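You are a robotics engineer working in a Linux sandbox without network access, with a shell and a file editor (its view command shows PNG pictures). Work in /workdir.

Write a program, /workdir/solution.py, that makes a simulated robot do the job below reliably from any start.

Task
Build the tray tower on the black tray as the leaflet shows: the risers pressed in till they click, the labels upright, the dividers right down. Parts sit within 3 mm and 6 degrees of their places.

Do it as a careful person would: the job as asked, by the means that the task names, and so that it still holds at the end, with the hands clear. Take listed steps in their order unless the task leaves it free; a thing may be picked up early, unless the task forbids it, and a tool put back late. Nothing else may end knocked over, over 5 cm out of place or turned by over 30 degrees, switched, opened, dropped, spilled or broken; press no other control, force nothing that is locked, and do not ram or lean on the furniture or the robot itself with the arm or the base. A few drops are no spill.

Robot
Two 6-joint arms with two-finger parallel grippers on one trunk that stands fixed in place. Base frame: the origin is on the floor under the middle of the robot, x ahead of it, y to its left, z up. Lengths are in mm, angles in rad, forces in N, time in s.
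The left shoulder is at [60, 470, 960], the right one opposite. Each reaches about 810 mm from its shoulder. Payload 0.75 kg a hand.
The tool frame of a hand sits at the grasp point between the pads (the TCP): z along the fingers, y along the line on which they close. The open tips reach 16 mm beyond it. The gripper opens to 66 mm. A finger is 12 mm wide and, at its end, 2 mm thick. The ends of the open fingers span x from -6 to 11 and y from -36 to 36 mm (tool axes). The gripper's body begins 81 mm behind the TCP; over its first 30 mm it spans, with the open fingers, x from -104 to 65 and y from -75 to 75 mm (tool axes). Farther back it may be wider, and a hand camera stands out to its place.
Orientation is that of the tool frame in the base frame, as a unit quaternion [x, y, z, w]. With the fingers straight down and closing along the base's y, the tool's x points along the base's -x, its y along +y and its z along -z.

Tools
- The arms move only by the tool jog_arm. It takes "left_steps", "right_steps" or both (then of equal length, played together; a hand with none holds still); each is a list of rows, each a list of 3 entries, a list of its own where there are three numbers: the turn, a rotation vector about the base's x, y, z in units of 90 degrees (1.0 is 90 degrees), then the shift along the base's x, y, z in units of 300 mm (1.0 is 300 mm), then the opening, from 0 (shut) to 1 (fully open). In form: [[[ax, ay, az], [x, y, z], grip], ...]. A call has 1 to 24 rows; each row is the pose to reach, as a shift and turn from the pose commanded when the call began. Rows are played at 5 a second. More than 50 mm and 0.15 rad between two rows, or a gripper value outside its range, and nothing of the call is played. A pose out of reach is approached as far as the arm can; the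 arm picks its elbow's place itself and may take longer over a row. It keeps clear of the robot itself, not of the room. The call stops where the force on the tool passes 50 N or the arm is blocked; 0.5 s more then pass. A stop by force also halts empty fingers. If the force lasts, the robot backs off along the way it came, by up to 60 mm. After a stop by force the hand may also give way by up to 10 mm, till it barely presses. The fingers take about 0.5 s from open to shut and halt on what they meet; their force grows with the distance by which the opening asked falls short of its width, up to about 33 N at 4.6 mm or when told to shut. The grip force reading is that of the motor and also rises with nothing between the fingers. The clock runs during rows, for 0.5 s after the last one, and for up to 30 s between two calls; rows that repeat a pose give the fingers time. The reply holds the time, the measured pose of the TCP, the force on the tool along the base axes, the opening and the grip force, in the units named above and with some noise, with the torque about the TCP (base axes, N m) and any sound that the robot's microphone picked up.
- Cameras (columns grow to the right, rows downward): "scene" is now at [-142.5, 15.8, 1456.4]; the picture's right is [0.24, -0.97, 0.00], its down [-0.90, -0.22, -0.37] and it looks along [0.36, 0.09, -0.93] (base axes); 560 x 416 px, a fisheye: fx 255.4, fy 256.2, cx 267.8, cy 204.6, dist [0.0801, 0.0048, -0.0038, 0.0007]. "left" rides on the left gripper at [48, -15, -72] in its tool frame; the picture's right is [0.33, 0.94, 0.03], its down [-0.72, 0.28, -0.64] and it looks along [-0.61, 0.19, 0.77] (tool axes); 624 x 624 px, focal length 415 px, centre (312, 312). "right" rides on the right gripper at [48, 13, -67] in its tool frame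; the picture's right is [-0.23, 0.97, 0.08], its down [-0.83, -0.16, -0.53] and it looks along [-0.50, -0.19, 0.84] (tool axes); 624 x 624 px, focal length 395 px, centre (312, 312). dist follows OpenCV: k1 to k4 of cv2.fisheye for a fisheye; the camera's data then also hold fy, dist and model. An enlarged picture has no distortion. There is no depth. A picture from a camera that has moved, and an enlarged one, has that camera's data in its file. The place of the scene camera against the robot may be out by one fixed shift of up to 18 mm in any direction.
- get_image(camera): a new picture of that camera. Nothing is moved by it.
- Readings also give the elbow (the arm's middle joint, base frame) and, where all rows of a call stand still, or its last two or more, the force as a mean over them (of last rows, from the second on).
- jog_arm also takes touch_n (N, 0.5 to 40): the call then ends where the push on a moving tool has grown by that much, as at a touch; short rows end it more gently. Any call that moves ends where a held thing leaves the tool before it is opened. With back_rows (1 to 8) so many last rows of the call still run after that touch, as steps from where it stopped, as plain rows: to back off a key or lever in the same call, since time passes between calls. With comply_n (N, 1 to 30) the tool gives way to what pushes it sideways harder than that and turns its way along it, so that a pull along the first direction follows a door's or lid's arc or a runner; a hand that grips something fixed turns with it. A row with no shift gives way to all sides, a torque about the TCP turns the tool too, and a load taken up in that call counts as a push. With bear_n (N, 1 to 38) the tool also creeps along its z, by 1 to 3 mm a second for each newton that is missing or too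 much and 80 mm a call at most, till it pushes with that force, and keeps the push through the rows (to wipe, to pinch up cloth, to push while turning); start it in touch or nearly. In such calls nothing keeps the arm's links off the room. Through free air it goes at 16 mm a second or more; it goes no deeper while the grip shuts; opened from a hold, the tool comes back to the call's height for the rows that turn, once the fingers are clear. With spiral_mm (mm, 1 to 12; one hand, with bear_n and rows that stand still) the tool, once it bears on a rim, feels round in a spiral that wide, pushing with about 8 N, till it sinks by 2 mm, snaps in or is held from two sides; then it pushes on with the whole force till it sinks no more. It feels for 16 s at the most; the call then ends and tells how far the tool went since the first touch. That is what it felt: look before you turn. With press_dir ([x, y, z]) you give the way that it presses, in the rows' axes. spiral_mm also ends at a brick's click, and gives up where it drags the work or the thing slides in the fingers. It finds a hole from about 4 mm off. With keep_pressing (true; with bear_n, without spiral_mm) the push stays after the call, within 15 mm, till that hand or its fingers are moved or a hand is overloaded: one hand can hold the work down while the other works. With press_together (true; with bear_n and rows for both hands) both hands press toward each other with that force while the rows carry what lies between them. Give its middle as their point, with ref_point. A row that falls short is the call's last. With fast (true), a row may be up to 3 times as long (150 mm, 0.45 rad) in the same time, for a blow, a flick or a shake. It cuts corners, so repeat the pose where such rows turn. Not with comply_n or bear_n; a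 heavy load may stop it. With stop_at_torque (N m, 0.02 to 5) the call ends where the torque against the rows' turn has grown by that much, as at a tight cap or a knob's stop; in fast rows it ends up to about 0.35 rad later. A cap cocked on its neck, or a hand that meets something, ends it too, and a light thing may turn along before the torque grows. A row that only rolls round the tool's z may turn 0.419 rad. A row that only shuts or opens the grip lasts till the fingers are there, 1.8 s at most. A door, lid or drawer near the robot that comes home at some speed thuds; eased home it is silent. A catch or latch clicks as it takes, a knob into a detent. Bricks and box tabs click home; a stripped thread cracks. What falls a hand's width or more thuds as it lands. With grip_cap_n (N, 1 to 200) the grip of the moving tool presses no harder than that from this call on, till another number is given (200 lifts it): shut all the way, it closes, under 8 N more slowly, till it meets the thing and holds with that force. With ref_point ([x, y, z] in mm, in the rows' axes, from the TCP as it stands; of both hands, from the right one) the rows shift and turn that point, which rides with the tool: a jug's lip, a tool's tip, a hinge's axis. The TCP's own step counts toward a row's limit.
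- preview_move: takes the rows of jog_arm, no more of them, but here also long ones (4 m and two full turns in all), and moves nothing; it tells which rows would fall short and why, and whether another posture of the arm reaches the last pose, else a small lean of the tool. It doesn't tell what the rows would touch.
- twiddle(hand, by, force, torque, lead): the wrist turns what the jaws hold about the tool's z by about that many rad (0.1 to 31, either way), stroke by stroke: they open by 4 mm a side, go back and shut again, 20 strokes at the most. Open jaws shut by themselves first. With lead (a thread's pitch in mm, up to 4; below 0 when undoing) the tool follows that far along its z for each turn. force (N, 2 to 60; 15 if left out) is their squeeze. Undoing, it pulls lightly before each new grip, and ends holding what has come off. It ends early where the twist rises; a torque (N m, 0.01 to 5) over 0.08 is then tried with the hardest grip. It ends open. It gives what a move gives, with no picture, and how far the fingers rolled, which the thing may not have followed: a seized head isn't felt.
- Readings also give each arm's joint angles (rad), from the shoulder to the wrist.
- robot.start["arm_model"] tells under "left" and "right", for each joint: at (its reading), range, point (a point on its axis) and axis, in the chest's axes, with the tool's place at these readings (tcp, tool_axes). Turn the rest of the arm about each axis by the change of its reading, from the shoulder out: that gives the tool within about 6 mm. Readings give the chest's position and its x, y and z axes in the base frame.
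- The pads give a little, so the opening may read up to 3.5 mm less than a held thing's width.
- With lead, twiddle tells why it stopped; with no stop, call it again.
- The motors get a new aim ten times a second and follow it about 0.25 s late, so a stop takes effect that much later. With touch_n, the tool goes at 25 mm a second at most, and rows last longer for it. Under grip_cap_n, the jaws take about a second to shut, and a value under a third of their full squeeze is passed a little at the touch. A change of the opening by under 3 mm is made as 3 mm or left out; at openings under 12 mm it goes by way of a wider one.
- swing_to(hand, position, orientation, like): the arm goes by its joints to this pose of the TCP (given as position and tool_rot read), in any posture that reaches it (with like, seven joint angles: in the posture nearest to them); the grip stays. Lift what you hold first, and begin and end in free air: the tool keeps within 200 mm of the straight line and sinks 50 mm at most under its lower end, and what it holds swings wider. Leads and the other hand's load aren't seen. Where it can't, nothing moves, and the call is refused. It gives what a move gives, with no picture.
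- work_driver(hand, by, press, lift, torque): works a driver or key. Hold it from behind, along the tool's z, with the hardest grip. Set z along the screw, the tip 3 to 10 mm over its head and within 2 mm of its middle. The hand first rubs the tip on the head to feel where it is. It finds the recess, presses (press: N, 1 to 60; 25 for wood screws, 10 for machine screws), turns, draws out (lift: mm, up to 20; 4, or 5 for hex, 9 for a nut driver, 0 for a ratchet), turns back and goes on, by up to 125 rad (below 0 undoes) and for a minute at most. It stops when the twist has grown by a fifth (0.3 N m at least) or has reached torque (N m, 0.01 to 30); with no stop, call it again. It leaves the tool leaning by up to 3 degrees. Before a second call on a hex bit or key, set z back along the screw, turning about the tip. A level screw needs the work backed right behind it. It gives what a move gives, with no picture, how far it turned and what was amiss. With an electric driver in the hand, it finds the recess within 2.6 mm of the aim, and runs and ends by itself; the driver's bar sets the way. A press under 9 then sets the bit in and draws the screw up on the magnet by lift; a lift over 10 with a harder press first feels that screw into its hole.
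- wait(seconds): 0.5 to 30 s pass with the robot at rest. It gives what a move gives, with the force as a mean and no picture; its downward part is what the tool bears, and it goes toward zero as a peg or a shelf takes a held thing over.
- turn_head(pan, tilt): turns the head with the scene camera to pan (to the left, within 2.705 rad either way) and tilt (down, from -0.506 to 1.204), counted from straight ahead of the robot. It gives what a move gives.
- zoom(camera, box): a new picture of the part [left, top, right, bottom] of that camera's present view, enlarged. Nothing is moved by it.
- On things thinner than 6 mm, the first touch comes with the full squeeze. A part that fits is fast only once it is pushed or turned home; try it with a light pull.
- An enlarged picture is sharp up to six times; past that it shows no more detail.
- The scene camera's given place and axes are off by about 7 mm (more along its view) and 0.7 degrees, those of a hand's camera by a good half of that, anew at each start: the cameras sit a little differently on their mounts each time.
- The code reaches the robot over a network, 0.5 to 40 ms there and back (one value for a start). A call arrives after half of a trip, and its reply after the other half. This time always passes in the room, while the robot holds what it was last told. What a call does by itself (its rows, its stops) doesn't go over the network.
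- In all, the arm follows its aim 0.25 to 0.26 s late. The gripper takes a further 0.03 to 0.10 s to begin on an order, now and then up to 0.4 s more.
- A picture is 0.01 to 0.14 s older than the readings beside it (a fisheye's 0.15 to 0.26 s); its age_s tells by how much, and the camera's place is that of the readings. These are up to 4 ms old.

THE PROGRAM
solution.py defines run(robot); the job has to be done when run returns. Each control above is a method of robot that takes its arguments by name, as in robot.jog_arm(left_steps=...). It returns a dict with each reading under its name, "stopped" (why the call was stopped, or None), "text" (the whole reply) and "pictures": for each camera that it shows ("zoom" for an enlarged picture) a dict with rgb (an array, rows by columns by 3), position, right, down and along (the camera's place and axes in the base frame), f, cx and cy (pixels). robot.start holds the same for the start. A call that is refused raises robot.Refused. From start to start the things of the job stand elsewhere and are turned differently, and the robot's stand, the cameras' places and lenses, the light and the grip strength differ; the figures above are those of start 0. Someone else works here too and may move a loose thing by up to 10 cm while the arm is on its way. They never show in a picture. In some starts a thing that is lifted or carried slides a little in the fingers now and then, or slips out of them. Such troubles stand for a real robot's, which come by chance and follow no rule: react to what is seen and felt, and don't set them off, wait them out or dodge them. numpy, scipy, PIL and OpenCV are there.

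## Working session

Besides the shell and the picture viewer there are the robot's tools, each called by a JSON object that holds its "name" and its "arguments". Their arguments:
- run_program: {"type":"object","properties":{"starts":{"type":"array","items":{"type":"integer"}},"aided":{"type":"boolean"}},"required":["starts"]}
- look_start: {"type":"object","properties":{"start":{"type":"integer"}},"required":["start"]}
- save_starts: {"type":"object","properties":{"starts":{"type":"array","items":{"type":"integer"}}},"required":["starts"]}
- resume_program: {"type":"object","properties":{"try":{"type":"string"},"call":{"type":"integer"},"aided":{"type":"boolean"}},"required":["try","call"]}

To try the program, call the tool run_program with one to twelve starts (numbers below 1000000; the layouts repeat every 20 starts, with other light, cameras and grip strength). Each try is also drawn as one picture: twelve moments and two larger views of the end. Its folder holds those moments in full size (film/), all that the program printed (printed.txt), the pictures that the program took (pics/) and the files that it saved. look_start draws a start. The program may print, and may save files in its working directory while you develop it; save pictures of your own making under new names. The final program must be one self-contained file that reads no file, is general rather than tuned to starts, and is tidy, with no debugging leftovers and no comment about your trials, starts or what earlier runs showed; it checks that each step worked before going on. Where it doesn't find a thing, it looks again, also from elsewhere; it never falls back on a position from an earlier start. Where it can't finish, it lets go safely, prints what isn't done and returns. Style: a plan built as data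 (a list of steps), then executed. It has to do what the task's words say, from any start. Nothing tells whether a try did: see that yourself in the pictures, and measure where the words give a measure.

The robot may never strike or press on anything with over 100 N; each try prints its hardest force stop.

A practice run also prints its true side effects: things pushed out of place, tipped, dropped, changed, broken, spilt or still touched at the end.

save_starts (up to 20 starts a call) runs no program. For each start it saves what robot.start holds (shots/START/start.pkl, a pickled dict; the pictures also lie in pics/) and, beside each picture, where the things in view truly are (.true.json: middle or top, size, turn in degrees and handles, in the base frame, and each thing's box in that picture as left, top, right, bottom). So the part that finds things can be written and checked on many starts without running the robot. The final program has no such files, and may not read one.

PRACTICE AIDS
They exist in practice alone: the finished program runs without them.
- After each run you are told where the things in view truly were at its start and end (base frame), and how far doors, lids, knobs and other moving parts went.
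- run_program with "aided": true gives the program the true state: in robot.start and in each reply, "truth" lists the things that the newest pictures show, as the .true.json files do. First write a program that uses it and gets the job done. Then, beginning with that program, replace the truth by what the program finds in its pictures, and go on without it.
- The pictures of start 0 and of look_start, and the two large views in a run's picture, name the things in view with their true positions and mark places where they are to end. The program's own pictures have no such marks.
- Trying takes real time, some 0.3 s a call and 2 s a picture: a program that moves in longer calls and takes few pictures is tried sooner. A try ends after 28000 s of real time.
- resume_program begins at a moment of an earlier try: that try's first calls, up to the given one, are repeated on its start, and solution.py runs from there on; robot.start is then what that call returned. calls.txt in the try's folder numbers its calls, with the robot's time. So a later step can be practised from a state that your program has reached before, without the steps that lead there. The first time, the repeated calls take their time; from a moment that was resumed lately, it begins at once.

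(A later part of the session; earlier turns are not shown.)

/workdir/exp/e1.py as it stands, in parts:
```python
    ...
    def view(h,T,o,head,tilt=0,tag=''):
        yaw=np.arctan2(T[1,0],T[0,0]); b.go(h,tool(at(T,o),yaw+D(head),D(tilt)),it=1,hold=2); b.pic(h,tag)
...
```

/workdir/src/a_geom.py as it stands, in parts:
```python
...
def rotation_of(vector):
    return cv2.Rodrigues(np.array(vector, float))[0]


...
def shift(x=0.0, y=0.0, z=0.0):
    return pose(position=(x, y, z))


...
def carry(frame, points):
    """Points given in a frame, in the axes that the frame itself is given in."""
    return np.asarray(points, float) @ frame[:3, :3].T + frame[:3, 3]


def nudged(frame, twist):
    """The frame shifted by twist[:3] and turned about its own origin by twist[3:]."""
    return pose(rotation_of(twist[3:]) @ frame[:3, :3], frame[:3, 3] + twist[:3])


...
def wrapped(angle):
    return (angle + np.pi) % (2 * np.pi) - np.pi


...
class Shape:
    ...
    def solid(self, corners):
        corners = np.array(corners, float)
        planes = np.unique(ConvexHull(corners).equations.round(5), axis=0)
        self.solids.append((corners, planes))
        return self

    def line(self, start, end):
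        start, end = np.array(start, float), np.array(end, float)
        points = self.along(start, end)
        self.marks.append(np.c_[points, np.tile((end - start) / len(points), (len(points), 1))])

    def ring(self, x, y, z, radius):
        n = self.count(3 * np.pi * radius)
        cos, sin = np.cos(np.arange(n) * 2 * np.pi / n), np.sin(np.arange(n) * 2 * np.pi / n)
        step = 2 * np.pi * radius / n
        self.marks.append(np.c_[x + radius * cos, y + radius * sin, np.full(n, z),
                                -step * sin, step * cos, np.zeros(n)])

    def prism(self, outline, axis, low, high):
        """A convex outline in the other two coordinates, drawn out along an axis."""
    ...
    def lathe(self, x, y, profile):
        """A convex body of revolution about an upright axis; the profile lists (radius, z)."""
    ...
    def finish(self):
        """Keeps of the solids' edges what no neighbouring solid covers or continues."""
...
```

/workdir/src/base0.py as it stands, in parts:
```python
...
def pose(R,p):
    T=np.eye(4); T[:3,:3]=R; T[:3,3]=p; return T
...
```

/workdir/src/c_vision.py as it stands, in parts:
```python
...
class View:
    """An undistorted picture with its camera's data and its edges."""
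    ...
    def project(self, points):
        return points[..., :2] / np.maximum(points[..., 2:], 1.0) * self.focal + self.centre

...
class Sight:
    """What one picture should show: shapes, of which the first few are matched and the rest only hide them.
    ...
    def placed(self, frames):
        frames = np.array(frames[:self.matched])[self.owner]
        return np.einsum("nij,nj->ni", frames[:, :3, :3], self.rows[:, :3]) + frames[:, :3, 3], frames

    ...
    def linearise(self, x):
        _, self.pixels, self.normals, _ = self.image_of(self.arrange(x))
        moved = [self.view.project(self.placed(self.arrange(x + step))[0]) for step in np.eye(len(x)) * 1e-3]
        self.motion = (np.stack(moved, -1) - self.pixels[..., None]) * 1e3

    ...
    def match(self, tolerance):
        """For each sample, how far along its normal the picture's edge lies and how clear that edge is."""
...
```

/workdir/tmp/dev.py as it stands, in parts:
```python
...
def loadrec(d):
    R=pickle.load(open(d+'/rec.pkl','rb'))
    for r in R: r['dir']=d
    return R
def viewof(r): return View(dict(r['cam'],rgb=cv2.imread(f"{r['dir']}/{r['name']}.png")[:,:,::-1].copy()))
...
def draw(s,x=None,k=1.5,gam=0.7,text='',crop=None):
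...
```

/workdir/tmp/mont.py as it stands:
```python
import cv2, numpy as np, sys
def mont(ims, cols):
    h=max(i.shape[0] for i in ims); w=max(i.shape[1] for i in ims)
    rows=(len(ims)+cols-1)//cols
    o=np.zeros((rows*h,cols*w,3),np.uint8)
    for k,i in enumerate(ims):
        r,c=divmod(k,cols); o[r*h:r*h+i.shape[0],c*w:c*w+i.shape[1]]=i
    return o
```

{"name": "run_program", "arguments": {"starts": [1,23,32], "aided": true}}

```text
start 1: the program ran to its end; ended at 295 s after 307 calls; force stops 0; side effects: none; picture: runs/008_start1/film.png
truly, at the start (base frame, mm): memo tray middle [411.0, -52.0, 775.0], turned -104.0 degrees; memo tray middle [485.0, 182.0, 775.0], turned -100.0 degrees; pen tray middle [368.0, -285.0, 771.0], turned -103.0 degrees; label plate middle [423.0, 409.0, 775.0], turned 65.0 degrees; label plate middle [384.0, 427.0, 775.0], turned 65.0 degrees; long divider middle [382.0, -511.0, 775.0], turned -15.0 degrees; short divider middle [389.0, -486.0, 775.0], turned -15.0 degrees; short divider middle [402.0, -437.0, 775.0], turned -15.0 degrees; short divider middle [395.0, -461.0, 775.0], turned -15.0 degrees; tray riser middle [541.0, 358.0, 802.0], turned 8.0 degrees; tray riser middle [583.0, 349.0, 802.0], turned 149.0 degrees; tray riser middle [625.0, 340.0, 802.0], turned 2.0 degrees; tray riser middle [666.0, 331.0, 802.0], turned -6.0 degrees; tray riser middle [533.0, 319.0, 802.0], turned -95.0 degrees; tray riser middle [574.0, 310.0, 802.0], turned -7.0 degrees; tray riser middle [616.0, 300.0, 802.0], turned 41.0 degrees
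truly, at the end (base frame, mm): memo tray middle [411.0, -52.0, 775.0], turned -104.0 degrees; memo tray middle [485.0, 182.0, 775.0], turned -100.0 degrees; pen tray middle [368.0, -285.0, 771.0], turned -103.0 degrees; label plate middle [423.0, 409.0, 775.0], turned 65.0 degrees; label plate middle [384.0, 427.0, 775.0], turned 65.0 degrees; long divider middle [382.0, -511.0, 775.0], turned -15.0 degrees; short divider middle [389.0, -486.0, 775.0], turned -15.0 degrees; short divider middle [402.0, -437.0, 775.0], turned -15.0 degrees; short divider middle [395.0, -461.0, 775.0], turned -15.0 degrees; tray riser middle [541.0, 358.0, 802.0], turned 8.0 degrees; tray riser middle [583.0, 349.0, 802.0], turned 149.0 degrees; tray riser middle [625.0, 340.0, 802.0], turned 2.0 degrees; tray riser middle [666.0, 331.0, 802.0], turned -6.0 degrees; tray riser middle [533.0, 319.0, 802.0], turned -95.0 degrees; tray riser middle [574.0, 310.0, 802.0], turned -7.0 degrees; tray riser middle [616.0, 300.0, 802.0], turned 41.0 degrees

start 23: the program ran to its end; ended at 283 s after 307 calls; force stops 0; side effects: none; picture: runs/008_start23/film.png
truly, at the start (base frame, mm): memo tray middle [432.0, -38.0, 768.0], turned -102.0 degrees; memo tray middle [342.0, -261.0, 768.0], turned 79.0 degrees; pen tray middle [444.0, 194.0, 764.0], turned 94.0 degrees; label plate middle [410.0, 364.0, 768.0], turned 62.0 degrees; label plate middle [443.0, 347.0, 768.0], turned 62.0 degrees; long divider middle [344.0, -413.0, 768.0], turned -12.0 degrees; short divider middle [340.0, -435.0, 768.0], turned -12.0 degrees; short divider middle [335.0, -457.0, 768.0], turned -12.0 degrees; short divider middle [331.0, -479.0, 768.0], turned -12.0 degrees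; tray riser middle [524.0, 429.0, 791.0], turned 27.0 degrees; tray riser middle [554.0, 407.0, 791.0], turned -70.0 degrees; tray riser middle [584.0, 386.0, 791.0], turned 97.0 degrees; tray riser middle [614.0, 364.0, 791.0], turned -32.0 degrees; tray riser middle [504.0, 400.0, 791.0], turned 39.0 degrees; tray riser middle [534.0, 379.0, 791.0], turned 147.0 degrees; tray riser middle [564.0, 357.0, 791.0], turned 55.0 degrees
truly, at the end (base frame, mm): memo tray middle [432.0, -38.0, 768.0], turned -102.0 degrees; memo tray middle [342.0, -261.0, 768.0], turned 79.0 degrees; pen tray middle [444.0, 194.0, 764.0], turned 94.0 degrees; label plate middle [410.0, 364.0, 768.0], turned 62.0 degrees; label plate middle [443.0, 347.0, 768.0], turned 62.0 degrees; long divider middle [344.0, -413.0, 768.0], turned -12.0 degrees; short divider middle [340.0, -435.0, 768.0], turned -12.0 degrees; short divider middle [335.0, -457.0, 768.0], turned -12.0 degrees; short divider middle [331.0, -479.0, 768.0], turned -12.0 degrees; tray riser middle [524.0, 429.0, 791.0], turned 27.0 degrees; tray riser middle [554.0, 407.0, 791.0], turned -70.0 degrees; tray riser middle [584.0, 386.0, 791.0], turned 97.0 degrees; tray riser middle [614.0, 364.0, 791.0], turned -32.0 degrees; tray riser middle [504.0, 400.0, 791.0], turned 39.0 degrees; tray riser middle [534.0, 379.0, 791.0], turned 147.0 degrees; tray riser middle [564.0, 357.0, 791.0], turned 55.0 degrees

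start 32: the program ran to its end; ended at 301 s after 310 calls; force stops 0; side effects: none; picture: runs/008_start32/film.png
truly, at the start (base frame, mm): memo tray middle [492.0, -5.0, 761.0], turned -91.0 degrees; memo tray middle [470.0, 246.0, 761.0], turned -78.0 degrees; pen tray middle [471.0, -260.0, 757.0], turned -99.0 degrees; label plate middle [396.0, 437.0, 761.0], turned -100.0 degrees; label plate middle [437.0, 430.0, 761.0], turned 80.0 degrees; long divider middle [517.0, -450.0, 761.0], turned 176.0 degrees; short divider middle [519.0, -425.0, 761.0], turned 176.0 degrees; short divider middle [515.0, -475.0, 761.0], turned -4.0 degrees; short divider middle [514.0, -499.0, 761.0], turned -4.0 degrees; tray riser middle [577.0, 439.0, 788.0], turned 37.0 degrees; tray riser middle [618.0, 440.0, 788.0], turned 61.0 degrees; tray riser middle [659.0, 440.0, 788.0], turned -140.0 degrees; tray riser middle [700.0, 462.0, 787.0], turned 130.0 degrees; tray riser middle [577.0, 400.0, 788.0], turned 107.0 degrees; tray riser middle [618.0, 401.0, 788.0], turned 91.0 degrees; tray riser middle [659.0, 401.0, 788.0], turned 91.0 degrees
truly, at the end (base frame, mm): memo tray middle [492.0, -5.0, 761.0], turned -91.0 degrees; memo tray middle [470.0, 246.0, 761.0], turned -78.0 degrees; pen tray middle [471.0, -260.0, 757.0], turned -99.0 degrees; label plate middle [396.0, 437.0, 761.0], turned -100.0 degrees; label plate middle [437.0, 430.0, 761.0], turned 80.0 degrees; long divider middle [517.0, -450.0, 761.0], turned 176.0 degrees; short divider middle [519.0, -425.0, 761.0], turned 176.0 degrees; short divider middle [515.0, -475.0, 761.0], turned -4.0 degrees; short divider middle [514.0, -499.0, 761.0], turned -4.0 degrees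; tray riser middle [577.0, 439.0, 788.0], turned 37.0 degrees; tray riser middle [618.0, 440.0, 788.0], turned 61.0 degrees; tray riser middle [659.0, 440.0, 788.0], turned -140.0 degrees; tray riser middle [577.0, 400.0, 788.0], turned 107.0 degrees; tray riser middle [618.0, 401.0, 788.0], turned 91.0 degrees; tray riser middle [659.0, 401.0, 788.0], turned 91.0 degrees; oblong stamp middle [393.0, 737.0, 772.0], turned -61.0 degrees
```

```bash
cd /workdir; for s in 1 23 32; do d=$(ls -d runs/*_start$s | tail -1); tail -1 $d/log.txt; mkdir -p data/e2_$s; cp $d/*.png $d/*.pkl data/e2_$s; done; df -h . | tail -1
```

```text
real 204.58870458602905
real 198.836909532547
real 208.91832566261292
/dev/vda        252G  2.4G   79G   3% /
```

```bash
cd /workdir; cat > src/d_kin.py <<'E'


# ---------------------------------------------------------------------------
# Kinematics of one arm
# ---------------------------------------------------------------------------

class Chain:
    """Six joints: swing, shoulder, elbow, forearm roll, wrist and tool roll, counted alike for both arms."""
    AXES = np.array([Z, Y, Y, Z, Y, Z])
    MOVING = [0, 1, 3, 4, 5, 6]

    def __init__(self, model, chest):
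        points = np.array(model["point"]) + chest
        self.shoulder = points[1]
        self.forearm = norm(points[5] - points[3])
        self.hand = norm(np.array(model["tcp"]) + chest - points[5])
        stated = np.array(model["axis"])[self.MOVING]
        rotation, self.signs = np.eye(3), np.ones(6)
        for j, angle in enumerate(np.array(model["at"])[self.MOVING]):
            self.signs[j] = np.sign(stated[j] @ rotation @ self.AXES[j])
            rotation = rotation @ rotation_of(self.AXES[j] * angle * self.signs[j])
            if j == 1:
                self.upper = (rotation.T @ (points[3] - points[1])) * (1, 0, 1)
        self.limits = np.sort(np.array(model["range"])[self.MOVING] * self.signs[:, None])
        self.links = np.array([0 * Z, self.upper, self.forearm * Z, 0 * Z, 0 * Z, self.hand * Z])

    def forward(self, angles):
        """The tool's pose, and each joint's place and axis."""
        rotation, point, points, axes = np.eye(3), self.shoulder, [], []
        for axis, angle, link in zip(self.AXES, angles, self.links):
            points.append(point)
            axes.append(rotation @ axis)
            rotation = rotation @ rotation_of(axis * angle)
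            point = point + rotation @ link
        return pose(rotation, point), np.array(points), np.array(axes)

    def jacobian(self, angles):
        tool, points, axes = self.forward(angles)
        return np.c_[np.cross(axes, tool[:3, 3] - points), axes].T

    def stretch(self, tool):
        """The distance from the shoulder to the wrist, as a share of the greatest."""
        return norm(carry(tool, -self.hand * Z) - self.shoulder) / (norm(self.upper) + self.forearm)

    def inverse(self, tool):
        """Joint angles with the elbow up; out of reach, those of the straight arm."""
        x, y, z = carry(tool, -self.hand * Z) - self.shoulder
        upper, span = norm(self.upper), np.sqrt(x * x + y * y + z * z)
        crank = np.arctan2(self.upper[0], self.upper[2])
        bend = np.arccos(np.clip((span ** 2 - upper ** 2 - self.forearm ** 2) / (2 * upper * self.forearm), -1, 1))
        lift = np.arctan2(self.forearm * np.sin(bend), upper + self.forearm * np.cos(bend))
        swing, shoulder, elbow = np.arctan2(y, x), np.arctan2(np.hypot(x, y), z) - lift - crank, bend + crank
        rest = (rotation_of(swing * Z) @ rotation_of((shoulder + elbow) * Y)).T @ tool[:3, :3]
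        return np.array([swing, shoulder, elbow, np.arctan2(rest[1, 2], rest[0, 2]),
                         np.arccos(np.clip(rest[2, 2], -1, 1)), np.arctan2(rest[2, 1], -rest[2, 0])])
E
cat > tmp/t2.py <<'E'
from dev import *
st=pickle.load(open('/workdir/shots/1/start.pkl','rb'))
CH={h:Chain(st['arm_model'][h],np.array([0,0,960.])) for h in ('left','right')}
def toolT(r,h): return pose(Rotation.from_quat(r[h+'_tool_rot']).as_matrix(),r[h+'_position'])
for h in CH: print(CH[h].signs,CH[h].upper,CH[h].forearm,CH[h].hand,CH[h].shoulder)
for s in (1,23,32):
  M=pickle.load(open(f'/workdir/data/e2_{s}/moves.pkl','rb'))
  for h in CH:
    c=CH[h]; m=[x for x in M if x['h']==h]
    q=np.array([c.inverse(toolT(x['read'],h)) for x in m]); qr=np.array([np.array(x['read'][h+'_joint angles'])[c.MOVING]*c.signs for x in m]); qc=np.array([c.inverse(x['cmd']) for x in m])
    e=wrapped(qc-q)*1000; dq=np.diff(qc,axis=0,prepend=qc[:1])
    print(s,h,'ik-vs-read',np.median(abs(q-qr),0)*1000,'max',abs(q-qr).max(0))
    n=len(m)-64
    print('  pos',[np.round(np.percentile(e[:n][dq[:n,j]>.05,j],[10,50,90])).astype(int).tolist() for j in range(6)])
    print('  neg',[np.round(np.percentile(e[:n][dq[:n,j]<-.05,j],[10,50,90])).astype(int).tolist() for j in range(6)])
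    if s==1 and h=='left':
        for i in range(n+1,n+62): print(m[i]['cmd'][:3,3]-m[n+1]['cmd'][:3,3],np.array(m[i]['read'][h+'_position'])-m[n+1]['cmd'][:3,3],((qc[i]-qc[n+1])*1000)[[0,1,2,4]].round(0),e[i].round(0),m[i]['read'][h+'_force'])
E
cd tmp; python3 t2.py
```

```text
[-1.  1.  1. -1.  1. -1.] [ 59.62  -0.   300.03] 299.93927718790013 199.72676335433871 [ 60. 470. 960.]
[1. 1. 1. 1. 1. 1.] [ 59.51   0.   299.98] 300.0265821556484 199.73106919054936 [  60. -470.  960.]
1 left ik-vs-read [0.71 0.74 1.01 0.67 1.3  1.24] max [0.   0.01 0.01 0.   0.01 0.  ]
  pos [[-7, -4, 3], [-5, 1, 6], [-8, 3, 11], [-12, 6, 23], [-20, -4, 10], [-19, -3, 5]]
  neg [[-6, -3, 5], [-26, -18, -7], [-20, -14, 2], [-14, 5, 16], [-14, -2, 5], [-10, 2, 6]]
[0. 0. 0.] [-0.36  1.67 -3.1 ] [0. 0. 0. 0.] [ -4.   1. -13.   9.   8.  -5.] [-5.2, 9.0, -1.0]
[ 1.12 -1.66  0.  ] [ 0.84 -0.23 -2.8 ] [  0.  11. -20.   9.] [ -4.   2. -14.   8.   9.  -4.] [-8.3, 11.8, -2.3]
[ 2.23 -3.32  0.  ] [ 1.64 -1.53 -2.8 ] [ -0.  22. -41.  19.] [ -4.   3. -16.   9.   8.  -5.] [-8.5, 12.6, -0.7]
[ 3.35 -4.98  0.  ] [ 2.74 -2.93 -2.8 ] [ -0.  33. -62.  29.] [ -4.   5. -19.   9.  10.  -5.] [-9.1, 11.8, -0.2]
[ 4.46 -6.64  0.  ] [ 3.94 -4.73 -2.5 ] [ -0.  44. -84.  40.] [ -4.   4. -17.   9.   8.  -5.] [-8.8, 13.3, -1.2]
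[ 5.58 -8.3   0.  ] [ 5.14 -6.33 -3.8 ] [  -0.   56. -107.   51.] [ -4.   4. -20.   9.  12.  -5.] [-9.4, 13.2, -2.1]
[ 4.46 -6.64  0.  ] [ 4.24 -5.13 -6.8 ] [ -0.  44. -84.  40.] [ -4. -10.  -5.   8.   3.  -4.] [5.7, -8.3, 1.0]
[ 3.35 -4.98  0.  ] [  2.04  -1.83 -15.  ] [ -0.  33. -62.  29.] [ -5. -22.  -9.  10.   4.  -3.] [10.1, -14.6, -0.4]
[ 2.23 -3.32  0.  ] [  1.14  -0.43 -15.8 ] [ -0.  22. -41.  19.] [ -4. -25.  -5.   8.   3.  -3.] [11.4, -15.7, -1.1]
[ 1.12 -1.66  0.  ] [  0.14   0.77 -16.7 ] [  0.  11. -20.   9.] [ -4. -29.  -2.   8.   3.  -3.] [11.3, -15.5, -1.8]
[0. 0. 0.] [ -1.96   3.57 -16.4 ] [0. 0. 0. 0.] [ -3. -21. -16.   8.   9.  -2.] [10.2, -15.0, -0.5]
[-1.12  1.66  0.  ] [ -2.56   4.67 -15.3 ] [  0. -10.  19.  -9.] [ -4. -24.  -7.   8.   3.  -3.] [10.4, -15.0, -0.7]
[-2.23  3.32  0.  ] [ -3.46   6.17 -15.6 ] [  0. -20.  38. -18.] [ -4. -25.  -7.  10.   5.  -4.] [10.5, -15.3, -0.6]
[-3.35  4.98  0.  ] [ -5.36   8.77 -15.7 ] [  0. -30.  57. -27.] [ -4. -20. -16.   8.   8.  -3.] [10.2, -14.5, -1.3]
[-4.46  6.64  0.  ] [ -6.26   9.77 -15.4 ] [  0. -40.  75. -35.] [ -4. -22. -11.  10.   6.  -3.] [9.9, -14.7, -2.3]
[-5.58  8.3   0.  ] [ -7.36  11.37 -14.7 ] [  0. -49.  93. -43.] [ -4. -22.  -9.  10.   4.  -6.] [9.0, -12.6, -1.0]
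[-4.46  6.64  0.  ] [ -6.26  10.17 -11.8 ] [  0. -40.  75. -35.] [ -4. -11. -19.   9.  10.  -5.] [-3.2, 3.5, -2.6]
[-3.35  4.98  0.  ] [-4.16  7.17 -4.3 ] [  0. -30.  57. -27.] [ -4.  -1. -13.   9.   5.  -5.] [-7.1, 10.1, -1.4]
[-2.23  3.32  0.  ] [-2.66  4.97 -1.7 ] [  0. -20.  38. -18.] [ -4.   4. -14.   8.   7.  -5.] [-8.4, 11.1, -1.3]
[-1.12  1.66  0.  ] [-1.76  3.37 -2.4 ] [  0. -10.  19.  -9.] [ -4.   3. -13.   9.   6.  -5.] [-7.7, 11.3, -1.2]
[0.54 2.78 0.  ] [-1.66  3.37 -2.4 ] [  4. -10.  19.  -9.] [ -1.   3. -13.   9.   6.  -1.] [2.3, -2.2, 0.8]
[2.2  3.89 0.  ] [ 0.14  4.57 -2.5 ] [  7. -10.  19.  -9.] [ -1.   2. -13.   9.   6.  -2.] [-2.0, 0.8, 0.5]
[3.86 5.01 0.  ] [ 2.14  5.97 -2.5 ] [ 11. -10.  19.  -9.] [ -2.   3. -13.   9.   6.  -3.] [-2.3, 2.5, 1.2]
[5.52 6.12 0.  ] [ 4.14  7.27 -2.4 ] [ 14. -10.  19.  -9.] [ -2.   2. -13.   9.   6.  -3.] [-2.0, 3.2, 0.6]
[7.18 7.24 0.  ] [ 5.84  8.97 -2.4 ] [ 18. -10.  19.  -9.] [ -3.   5. -17.   9.   8.  -4.] [-6.5, 10.2, -0.6]
[8.84 8.36 0.  ] [ 6.54  9.37 -2.5 ] [ 21. -10.  18.  -9.] [ -1.   6. -20.   8.  11.  -4.] [-7.9, 10.8, -1.1]
[7.18 7.24 0.  ] [ 6.54  9.37 -2.5 ] [ 18. -10.  19.  -9.] [ -4.   6. -20.   8.  11.  -8.] [-5.2, 7.9, 0.0]
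[5.52 6.12 0.  ] [ 6.54  9.27 -2.5 ] [ 14. -10.  19.  -9.] [ -8.   4. -15.   9.   7.  -9.] [-0.5, 1.4, 2.1]
[3.86 5.01 0.  ] [ 5.44  8.47 -2.5 ] [ 11. -10.  19.  -9.] [ -9.   3. -15.   9.   7.  -8.] [-2.9, 4.3, 0.2]
[2.2  3.89 0.  ] [ 3.64  6.97 -2.6 ] [  7. -10.  19.  -9.] [ -8.   2. -13.   9.   6.  -8.] [-5.0, 7.0, 0.1]
[0.54 2.78 0.  ] [ 1.84  5.77 -2.5 ] [  4. -10.  19.  -9.] [ -8.   3. -13.   9.   6.  -7.] [-0.6, 0.0, 1.2]
[-1.12  1.66  0.  ] [-0.06  5.57 -3.9 ] [  0. -10.  19.  -9.] [ -8.   3. -19.   8.   9.  -9.] [4.0, -6.7, 1.6]
[-2.78  0.54  0.  ] [-1.86  4.07 -4.  ] [ -4. -10.  19.  -9.] [ -8.   2. -17.   8.   8.  -9.] [3.7, -5.6, 0.2]
[-4.44 -0.57  0.  ] [-3.86  2.97 -4.1 ] [ -7. -10.  19.  -9.] [ -7.   3. -20.   8.  10.  -8.] [3.9, -4.4, 0.8]
[-6.1  -1.69  0.  ] [-5.66  1.57 -4.  ] [-11. -10.  19.  -9.] [ -7.   2. -18.   8.   9.  -8.] [1.9, -3.7, 0.9]
[-7.75 -2.8   0.  ] [-6.96  0.77 -4.  ] [-14. -10.  19.  -9.] [ -8.   3. -19.   8.   9.  -8.] [-0.7, -0.3, 0.2]
[-6.1  -1.69  0.  ] [-6.96  0.77 -4.  ] [-11. -10.  19.  -9.] [ -4.   3. -19.   8.   9.  -5.] [1.5, -4.2, 0.1]
[-4.44 -0.57  0.  ] [-6.96  0.87 -4.  ] [ -7. -10.  19.  -9.] [ -1.   3. -19.   8.   9.  -4.] [0.1, 0.3, 0.9]
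[-2.78  0.54  0.  ] [-5.86  1.67 -4.1 ] [ -4. -10.  19.  -9.] [  1.   3. -20.   8.  10.  -3.] [1.9, -2.9, 0.9]
[-1.12  1.66  0.  ] [-3.76  2.87 -4.  ] [  0. -10.  19.  -9.] [ -0.   2. -18.   8.   9.  -1.] [-0.4, 1.8, 0.3]
[-1.12  1.66  2.  ] [-3.56  2.87 -1.4 ] [  0. -12.  16.  -4.] [ -1.   2. -16.   8.   7.  -1.] [-8.3, 9.9, -1.3]
[-1.12  1.66  4.  ] [-3.36  2.47  0.1 ] [  0. -13.  11.   2.] [ -0.  -0. -13.   8.   6.  -4.] [-6.9, 10.4, -1.1]
[-1.12  1.66  6.  ] [-3.46  2.67  0.4 ] [  0. -15.   7.   7.] [ -1.  -2. -15.   9.   8.  -4.] [-6.0, 8.9, -0.9]
[-1.12  1.66  8.  ] [-3.86  2.97  1.  ] [  0. -16.   3.  13.] [ -1.  -2. -19.  10.  11.  -4.] [-5.7, 9.7, -2.1]
[-1.12  1.66 10.  ] [-4.16  3.47  1.7 ] [  0. -17.  -1.  18.] [  0.  -4. -21.   8.  11.  -3.] [-4.9, 7.9, -2.3]
[-1.12  1.66 12.  ] [-4.16  4.17  2.4 ] [  0. -18.  -6.  24.] [ -1.  -3. -26.   8.  14.  -4.] [-5.2, 6.9, -3.1]
[-1.12  1.66 10.  ] [-3.96  4.07  2.4 ] [  0. -17.  -1.  18.] [ -1.  -3. -20.   8.   7.  -4.] [1.4, -2.4, 1.1]
[-1.12  1.66  8.  ] [-3.26  2.77  2.5 ] [  0. -16.   3.  13.] [ -1.  -5. -10.   8.   3.  -4.] [1.4, -3.8, 0.8]
[-1.12  1.66  6.  ] [-2.96  2.87  1.4 ] [  0. -15.   7.   7.] [ -1.   0. -16.   8.   9.  -5.] [4.0, -6.8, 1.3]
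[-1.12  1.66  4.  ] [-2.26  2.87  0.1 ] [  0. -13.  11.   2.] [ -3.   1. -15.   9.  10.  -6.] [3.7, -6.1, 2.5]
[-1.12  1.66  2.  ] [-2.16  2.67 -0.1 ] [  0. -12.  16.  -4.] [ -3.   1. -10.   9.   4.  -6.] [1.0, -1.1, 1.7]
[-1.12  1.66  0.  ] [-2.06  2.17 -0.7 ] [  0. -10.  19.  -9.] [-2.  2. -6.  8.  1. -5.] [2.7, -4.2, 1.8]
[-1.12  1.66 -2.  ] [-2.36  2.57 -3.6 ] [  0.  -9.  23. -15.] [ -2.   4. -12.   8.   6.  -5.] [2.8, -4.1, 2.1]
[-1.12  1.66 -4.  ] [-2.76  3.47 -6.9 ] [  0.  -7.  27. -20.] [ -3.   5. -20.   9.  10.  -6.] [3.5, -5.0, 2.3]
[-1.12  1.66 -6.  ] [-2.66  3.17 -7.9 ] [  0.  -6.  31. -25.] [ -3.   7. -20.  10.  11.  -7.] [3.4, -4.8, 1.8]
[-1.12  1.66 -8.  ] [-2.56  3.07 -8.  ] [  0.  -4.  34. -30.] [ -2.   7. -14.   8.   4.  -4.] [1.8, -1.8, 2.4]
[-1.12  1.66 -6.  ] [-2.76  3.67 -8.5 ] [  0.  -6.  31. -25.] [ -3.   6. -21.   9.  10.  -5.] [-0.4, 0.6, 0.5]
[-1.12  1.66 -4.  ] [-2.76  3.67 -8.5 ] [  0.  -7.  27. -20.] [ -3.   5. -24.   9.  15.  -5.] [-0.5, 1.2, -0.3]
[-1.12  1.66 -2.  ] [-3.26  4.17 -7.7 ] [  0.  -9.  23. -15.] [ -3.   3. -25.   9.  13.  -6.] [-6.2, 8.7, -1.2]
[-1.12  1.66  0.  ] [-3.06  3.87 -5.5 ] [  0. -10.  19.  -9.] [ -3.   2. -22.   9.  11.  -6.] [-7.8, 9.6, -1.2]
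[ -1.12   1.66 120.  ] [ -0.56   2.57 115.4 ] [   0.  134. -667.  533.] [  0.  35. -86.  -6.  43.  -2.] [-3.9, 6.2, 0.3]
1 right ik-vs-read [0.66 0.68 0.8  1.27 1.11 1.  ] max [0. 0. 0. 0. 0. 0.]
  pos [[-3, 6, 14], [2, 15, 21], [0, 10, 21], [-20, -2, 20], [-54, -13, 10], [-9, 7, 17]]
  neg [[-6, 6, 11], [-10, 4, 15], [-27, 2, 25], [-35, -18, -5], [-47, -21, -10], [1, 20, 32]]
23 left ik-vs-read [0.52 0.88 1.54 0.45 1.47 0.62] max [0.   0.   0.01 0.   0.   0.  ]
  pos [[-8, -3, 7], [0, 8, 14], [-2, 0, 16], [-10, 1, 23], [-10, 8, 21], [-17, -12, 10]]
  neg [[-8, -2, 3], [-29, -17, -10], [-29, -17, -4], [-13, -9, 8], [-26, -4, 4], [-19, -2, 3]]
23 right ik-vs-read [0.46 0.62 0.68 1.01 0.97 1.41] max [0. 0. 0. 0. 0. 0.]
  pos [[-6, 6, 10], [1, 12, 27], [7, 14, 29], [-22, -14, 13], [-51, -38, -13], [-13, 6, 34]]
  neg [[-12, 8, 9], [-12, 4, 16], [-15, 0, 22], [-29, -26, -15], [-46, -24, -7], [-19, 14, 24]]
32 left ik-vs-read [0.41 0.7  1.1  0.97 1.03 1.05] max [0.   0.   0.01 0.   0.   0.  ]
  pos [[-9, -1, 4], [-6, 7, 15], [-14, 1, 9], [-13, 10, 22], [-15, 10, 21], [-25, -4, 2]]
  neg [[-5, 0, 4], [-20, -9, -6], [-34, -15, 3], [-19, -3, 6], [-16, -4, 5], [-8, 0, 15]]
32 right ik-vs-read [0.57 0.71 1.03 0.41 1.33 0.81] max [0.   0.   0.   0.   0.01 0.  ]
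  pos [[-1, 5, 13], [-4, 12, 23], [-9, -1, 7], [-21, -6, 3], [-50, -6, 9], [-4, 3, 25]]
  neg [[-4, 3, 11], [-11, -7, 6], [-29, -20, 14], [-24, -8, 11], [-36, -10, -3], [-1, 4, 19]]
```

```bash
cd /workdir
cat > tmp/pshapes.py <<'E'
def socket(shape, p, height):
    for x in (-p['bx'],p['bx']):
        for y in (-p['by'],p['by']):
            shape.lathe(x,y,[(p['br'],0),(p['br'],height)])
            shape.ring(x,y,height,p['br']); shape.ring(x,y,0,p['br']); shape.ring(x,y,height-p['hd'],p['hr'])
def memo(p,material,S):
    s=S(material); l,w,t,h,f=p['l'],p['w'],p['t'],p['h'],p['f']
    s.box(-l,l,-w,w,0,p['fl']); s.box(l-t,l,-w,w,p['fl'],h); s.box(-l,-l+t,-w+t,w-t,p['fl'],f)
    s.box(-l-p['hx'],-l,-p['hy'],p['hy'],0,p['fl'])
    for k in (-1,1):
        s.prism([(-l,p['fl']),(l-t,p['fl']),(l-t,h),(-l+p['c'],h),(-l,p['cf'])],1,k*w,k*(w-t))
        s.box(-l-p['gap'],-l,k*p['hi'],k*p['hy'],p['fl'],p['sh'])
        s.box(-l-p['hx'],-l-p['gap'],k*p['li'],k*p['hy'],p['fl'],p['lh'])
    socket(s,p,p['bh'])
    return s.finish()
def pen(p,S):
    s=S('white'); l,w,t,h=p['l'],p['w'],p['t'],p['ph']
    s.box(-l,l,-w,w,0,p['fl'])
    for k in (-1,1):
        s.box(k*l,k*(l-t),-w,w,p['fl'],h); s.box(-l+t,l-t,k*w,k*(w-t),p['fl'],h)
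        for j in (-1,1):
            rib=np.array([(j*p['g0'],p['fl']),(j*p['g1'],p['fl']),(j*p['g1'],p['rh']),(j*p['g2'],p['rh']),(j*p['g0'],p['rc'])])
            s.prism(rib,0,k*(l-t),k*(l-t-p['rd']))
            for x in (-p['rs'],0,p['rs']): s.prism(rib+(x,0),1,k*(w-t),k*(w-t-p['rd']))
    socket(s,p,p['pbh'])
    return s.finish()
PT=dict(l=118,w=88,t=3,h=40,f=17,fl=3,c=20,cf=17,hx=7,hy=34,gap=4,hi=31,sh=17,li=23,lh=17,bh=40,bx=90,by=95.2,br=8,hr=4,hd=1,ph=32,pbh=32,g0=2,g1=5,g2=4,rh=31,rc=27,rd=6,rs=57.5)
def finger(p,side,S):
    s=S('black'); m=np.array([1,side,1.])
    P={k:np.array(v)*m for k,v in dict(a=(p['xa'],p['y0'],p['zt']),b=(p['xb'],p['y0'],p['zb']),ao=(p['xao'],p['yt'],p['zto']),bo=(p['xb'],p['yt'],p['zb']),
       far=(p['xf'],p['y1'],-45),near=(p['xn'],p['y1'],-45),out=(p['xo'],p['yo'],-15),
       w=(p['wx'],0,p['wz']),wf=(p['wf'],p['y1'],-45),wn=(p['wn'],p['y1'],-45)).items()}
    for a,b in (('a','b'),('a','ao'),('b','far'),('ao','out'),('a','near'),('w','wf'),('w','wn')): s.line(P[a],P[b])
    s.solid([P[k]+(0,side*.2,0) for k in ('a','b','far','near')]+[P[k]-(.3,0,0) for k in ('ao','out')]+[P['bo'],P['far']+(0,side*8,0),P['near']+(-3,side*16,0)])
    return s.finish()
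PF=dict(xa=5,xb=-5,zt=19,zb=19,zto=19,xao=5,yt=2,y0=0,y1=0,xf=-12,xn=24,xo=15,yo=15,wx=1,wz=-3,wf=-2,wn=14)
E
cat > tmp/ba.py <<'E'
from dev import *
exec(open('/workdir/tmp/pshapes.py').read())
class Rec(Shape):
    tape=None; pos=None
    def count(self,length):
        if Rec.pos is None: Rec.tape.append(Shape.count(self,length)); return Rec.tape[-1]
        Rec.pos+=1; return Rec.tape[Rec.pos-1]
    def full(self,eye):
        x, y, r, z, dr, dz = self.flanks.T
        cos = (r + dr / dz * (eye[2] - z)) / np.maximum(np.hypot(eye[0] - x, eye[1] - y), 1e-6)
        bearing = np.arctan2(eye[1] - y, eye[0] - x); rows=[self.all_edges]; ok=[self.free]
        for side in (-1, 1):
            a = bearing + side * np.arccos(np.clip(cos, -1, 1))
            rows.append(np.c_[x + r * np.cos(a), y + r * np.sin(a), z,dr * np.cos(a), dr * np.sin(a), dz]); ok.append(abs(cos)<.97)
        return np.concatenate(rows),np.concatenate(ok)
    def contour(self,eye):
        r,ok=self.full(eye); return np.c_[r,np.arange(len(r))][ok]
def variants(build,p,keys):
    Rec.tape=[];Rec.pos=None; base=build(p); out=[]
    for k in keys:
        Rec.pos=0; out.append(build({**p,k:p[k]+0.01}))
    Rec.pos=None
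    return base,out
def normal_eq(fit,base,var,tol=1.0):
    "Schur complement onto the shape parameters"
    A=[];B=[];o=[];w=[]
    for s in fit.sights:
        s.linearise(fit.x); s.match(1.5*tol); fr=s.arrange(fit.x); rows=s.rows.copy(); cols=[]
        for v in var:
            s.rows=rows.copy()
            for i in range(s.matched):
                m=s.owner==i; name=[k for k in base if base[k] is s.shapes[i]]
                if m.any() and name: s.rows[m,:6]=v[name[0]].full(inv(fr[i])[:3,3])[0][rows[m,6].astype(int)]
            cols.append(((s.view.project(s.placed(fr)[0])-s.pixels)*s.normals).sum(1)*100)
        s.rows=rows
        A.append(np.einsum('na,nai->ni',s.normals,s.motion)); B.append(np.array(cols).T); o.append(s.offset); w.append(s.length*s.clear/8/(1+(s.offset/tol)**2)**2)
    A,B,o,w=map(np.concatenate,(A,B,o,w))
    Hi=inv((A.T*w)@A+np.eye(A.shape[1])); C=(B.T*w)@A
    return (B.T*w)@B-C@Hi@C.T,(B.T*w)@o-C@Hi@((A.T*w)@o-fit.x)
def ba_step(fits,base,var,p,keys,tol=1.0,gain=1.3):
    H=np.eye(len(keys))*.5; g=np.zeros(len(keys))
    for f in fits:
        h,b=normal_eq(f,base,var,tol); H+=h; g+=b
    d=np.linalg.solve(H,g)
    for k,x in zip(keys,d): p[k]=round(float(p[k]+gain*x),3)
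    return dict(zip(keys,np.sqrt(np.diag(inv(H))).round(2)))
def toolT(r,h): return pose(Rotation.from_quat(r[h+'_tool_rot']).as_matrix(),r[h+'_position'])
E
cat > tmp/ba_f.py <<'E'
from ba import *
groups=[]
for s in (1,23,32):
    R=loadrec(f'/workdir/data/e2_{s}')
    for h in ('left','right'):
        rs=[r for r in R if r['name'].endswith(h+'F')]
        groups.append([(viewof(r),r['read'][h+'_grip_width'],inv(toolT(r['read'],h))@viewof(r).stated) for r in rs])
for s in range(2,8):
    st=pickle.load(open(f'/workdir/shots/{s}/start.pkl','rb'))
    for h in ('left','right'):
        v=View(st['pictures'][h]); groups.append([(v,66.,inv(toolT(st,h))@v.stated)])
print([g[1] for g in groups[0]])
p=dict(PF); keys=[k for k in p if k not in ('y0',)]
SG=np.array([2.5,2.5,2.5,.3*DEG,.3*DEG,.3*DEG])
def mk(base,v,w,M):
    def arr(x):
        B=inv(nudged(M,x[:6]*SG)); return [B@shift(y=w/2),B@shift(y=-w/2)]
    return Sight(v,[base[1],base[-1]],arr,2)
xs=[None]*len(groups)
for it in range(9):
    base,var=variants(lambda p:{k:finger(p,k,Rec) for k in (1,-1)},p,keys)
    t=time.time(); fits=[Fit([mk(base,*a) for a in g],6,start=x,tries=1500 if it<4 else 0) for g,x in zip(groups,xs)]; xs=[f.x if it>1 else None for f in fits]
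    print(np.array([f.support for f in fits]),round(time.time()-t,1))
    if it==8: break
    sd=ba_step(fits,base,var,p,keys,tol=3 if it<5 else 1.2); print(p)
print(sd); print(np.array(xs).mean(0),np.array(xs).std(0))
cv2.imwrite('/workdir/tmp/a.png',mont([draw(s,k=.8) for f in fits[:2] for s in f.sights[0::2]],3))
E
cd tmp; python3 ba_f.py
```

```text
[39.9, 23.1, 11.9, 4.0, 66.0]
[0.25 0.17 0.29 0.22 0.26 0.24 0.36 0.42 0.33 0.24 0.26 0.21 0.32 0.31 0.32 0.33 0.32 0.35] 6.9
{'xa': 6.976, 'xb': -3.088, 'zt': 18.735, 'zb': 18.705, 'zto': 20.881, 'xao': 6.161, 'yt': 1.295, 'y0': 0, 'y1': 0.164, 'xf': -10.544, 'xn': 25.447, 'xo': 16.829, 'yo': 14.359, 'wx': 3.28, 'wz': -3.605, 'wf': -0.691, 'wn': 15.426}
[0.28 0.18 0.28 0.27 0.27 0.26 0.38 0.44 0.35 0.23 0.29 0.23 0.3  0.34 0.33 0.37 0.37 0.34] 1.1
{'xa': 8.451, 'xb': -1.596, 'zt': 17.672, 'zb': 17.698, 'zto': 19.989, 'xao': 7.536, 'yt': 1.162, 'y0': 0, 'y1': 0.263, 'xf': -9.327, 'xn': 26.182, 'xo': 17.653, 'yo': 13.722, 'wx': 4.928, 'wz': -4.898, 'wf': 0.192, 'wn': 16.118}
[0.31 0.19 0.33 0.31 0.3  0.28 0.43 0.43 0.33 0.3  0.37 0.23 0.34 0.4  0.36 0.39 0.4  0.34] 1.2
{'xa': 9.4, 'xb': -0.694, 'zt': 16.733, 'zb': 16.806, 'zto': 18.763, 'xao': 8.625, 'yt': 1.097, 'y0': 0, 'y1': 0.367, 'xf': -8.628, 'xn': 26.411, 'xo': 17.817, 'yo': 13.394, 'wx': 5.992, 'wz': -6.088, 'wf': 0.62, 'wn': 16.334}
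[0.34 0.29 0.35 0.35 0.33 0.3  0.51 0.48 0.31 0.33 0.44 0.24 0.38 0.49 0.49 0.41 0.39 0.35] 1.5
{'xa': 10.029, 'xb': -0.123, 'zt': 16.291, 'zb': 16.356, 'zto': 17.504, 'xao': 9.718, 'yt': 1.163, 'y0': 0, 'y1': 0.454, 'xf': -8.386, 'xn': 26.382, 'xo': 17.21, 'yo': 14.242, 'wx': 6.662, 'wz': -6.939, 'wf': 0.562, 'wn': 16.378}
[0.38 0.31 0.35 0.38 0.39 0.35 0.53 0.46 0.41 0.3  0.45 0.29 0.43 0.56 0.62 0.38 0.48 0.45] 0.2
{'xa': 10.261, 'xb': 0.058, 'zt': 16.129, 'zb': 16.208, 'zto': 16.244, 'xao': 10.447, 'yt': 1.214, 'y0': 0, 'y1': 0.549, 'xf': -8.334, 'xn': 26.315, 'xo': 16.723, 'yo': 15.078, 'wx': 6.979, 'wz': -7.245, 'wf': 0.415, 'wn': 16.397}
[0.4  0.35 0.38 0.4  0.41 0.36 0.57 0.42 0.47 0.32 0.47 0.31 0.46 0.55 0.58 0.44 0.49 0.5 ] 0.3
{'xa': 10.361, 'xb': 0.201, 'zt': 15.768, 'zb': 15.853, 'zto': 16.213, 'xao': 10.395, 'yt': 1.282, 'y0': 0, 'y1': 0.589, 'xf': -8.273, 'xn': 26.23, 'xo': 16.661, 'yo': 15.03, 'wx': 7.083, 'wz': -7.804, 'wf': 0.397, 'wn': 16.336}
[0.4  0.36 0.38 0.4  0.42 0.37 0.55 0.41 0.47 0.33 0.46 0.31 0.44 0.54 0.58 0.44 0.45 0.51] 0.3
{'xa': 10.383, 'xb': 0.252, 'zt': 15.728, 'zb': 15.825, 'zto': 16.171, 'xao': 10.408, 'yt': 1.288, 'y0': 0, 'y1': 0.628, 'xf': -8.343, 'xn': 26.186, 'xo': 16.646, 'yo': 15.07, 'wx': 7.107, 'wz': -7.959, 'wf': 0.279, 'wn': 16.31}
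[0.41 0.36 0.38 0.39 0.42 0.37 0.55 0.4  0.48 0.34 0.46 0.31 0.43 0.54 0.59 0.44 0.48 0.51] 0.2
{'xa': 10.38, 'xb': 0.264, 'zt': 15.715, 'zb': 15.817, 'zto': 16.119, 'xao': 10.416, 'yt': 1.289, 'y0': 0, 'y1': 0.661, 'xf': -8.41, 'xn': 26.158, 'xo': 16.629, 'yo': 15.105, 'wx': 7.109, 'wz': -8.055, 'wf': 0.195, 'wn': 16.31}
[0.42 0.36 0.38 0.39 0.42 0.37 0.55 0.4  0.48 0.34 0.46 0.32 0.43 0.54 0.59 0.43 0.47 0.51] 0.2
{'xa': np.float64(0.38), 'xb': np.float64(0.38), 'zt': np.float64(0.45), 'zb': np.float64(0.45), 'zto': np.float64(0.5), 'xao': np.float64(0.38), 'yt': np.float64(0.09), 'y1': np.float64(0.02), 'xf': np.float64(0.38), 'xn': np.float64(0.38), 'xo': np.float64(0.38), 'yo': np.float64(0.22), 'wx': np.float64(0.37), 'wz': np.float64(0.46), 'wf': np.float64(0.38), 'wn': np.float64(0.38)}
[ 0.   -0.21  0.05  0.02 -0.02 -0.06] [1.26 0.9  0.93 0.87 0.58 0.89]
```

View /workdir/tmp/a.png

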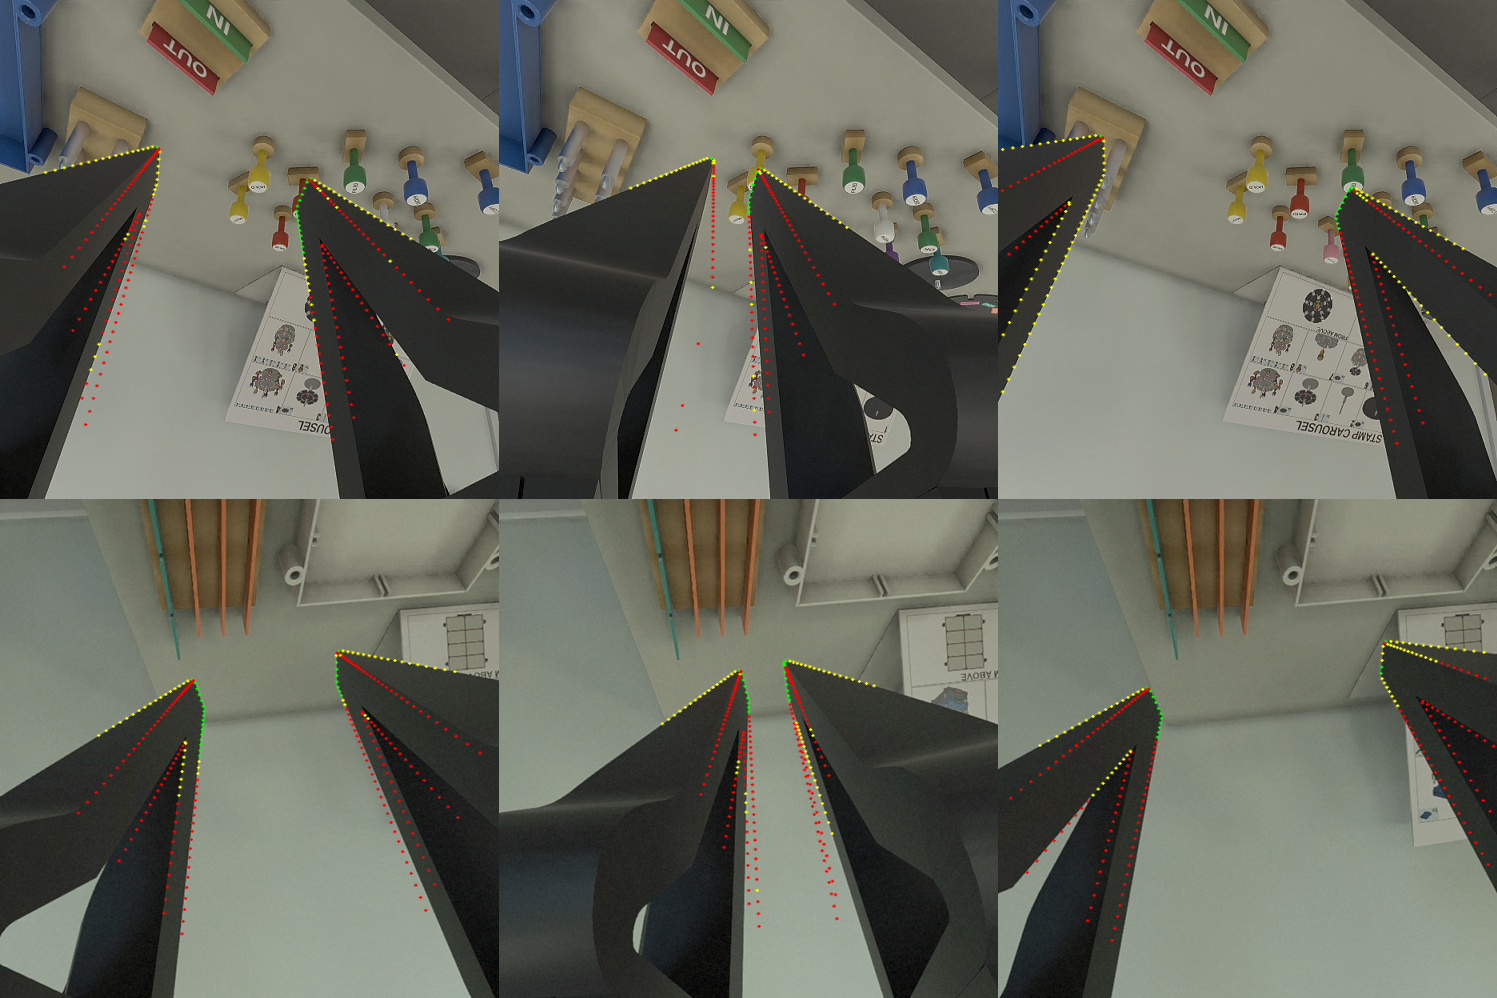

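```bash
cd /workdir/tmp; python3 - <<'E'
s=open('pshapes.py').read()
s=s.replace("w=(p['wx'],0,p['wz'])","w=(p['wx'],p['y1']*(16-p['wz'])/61,p['wz'])")
s=s[:s.index('PF=dict')]+"PF=dict(xa=10.4,xb=0.3,zt=15.8,zb=15.8,zto=16.1,xao=10.4,yt=1.3,y0=0,y1=3.2,xf=-13,xn=25,xo=16.6,yo=15.1,wx=5.5,wz=-6,wf=-3,wn=15)\n"
s=s.replace("P[k]+(0,side*.2,0) for","P[k] for").replace("P[k]-(.3,0,0) for","P[k] for")
open('pshapes.py','w').write(s)
s=open('ba_f.py').read()
s=s.replace("if k not in ('y0',)","").replace("; print(p)","").replace("print(sd);","print(p);").replace("range(9)","range(15)").replace("it==8","it==14").replace("it<5","it<10").replace("it<4","it<8")
open('ba_f.py','w').write(s)
E
python3 ba_f.py | tail -5
```

```text
[0.88 0.9  0.85 0.86 0.83 0.91 0.91 0.87 0.93 0.77 0.94 0.87 0.92 0.89 0.96 0.86 0.85 0.9 ] 0.3
[0.88 0.89 0.85 0.86 0.83 0.91 0.9  0.87 0.94 0.77 0.93 0.87 0.93 0.88 0.96 0.86 0.85 0.9 ] 0.3
[0.88 0.89 0.85 0.86 0.82 0.91 0.9  0.87 0.94 0.77 0.93 0.87 0.93 0.89 0.95 0.86 0.85 0.91] 0.3
{'xa': 10.65, 'xb': 0.614, 'zt': 15.195, 'zb': 14.787, 'zto': 15.724, 'xao': 10.356, 'yt': 1.609, 'y0': -0.056, 'y1': 6.109, 'xf': -21.419, 'xn': 22.045, 'xo': 16.394, 'yo': 15.196, 'wx': 4.203, 'wz': -2.354, 'wf': -11.272, 'wn': 12.406}
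[ 0.01 -0.12 -0.23 -0.03  0.34  0.18] [1.35 0.85 1.03 0.88 0.63 0.77]
```

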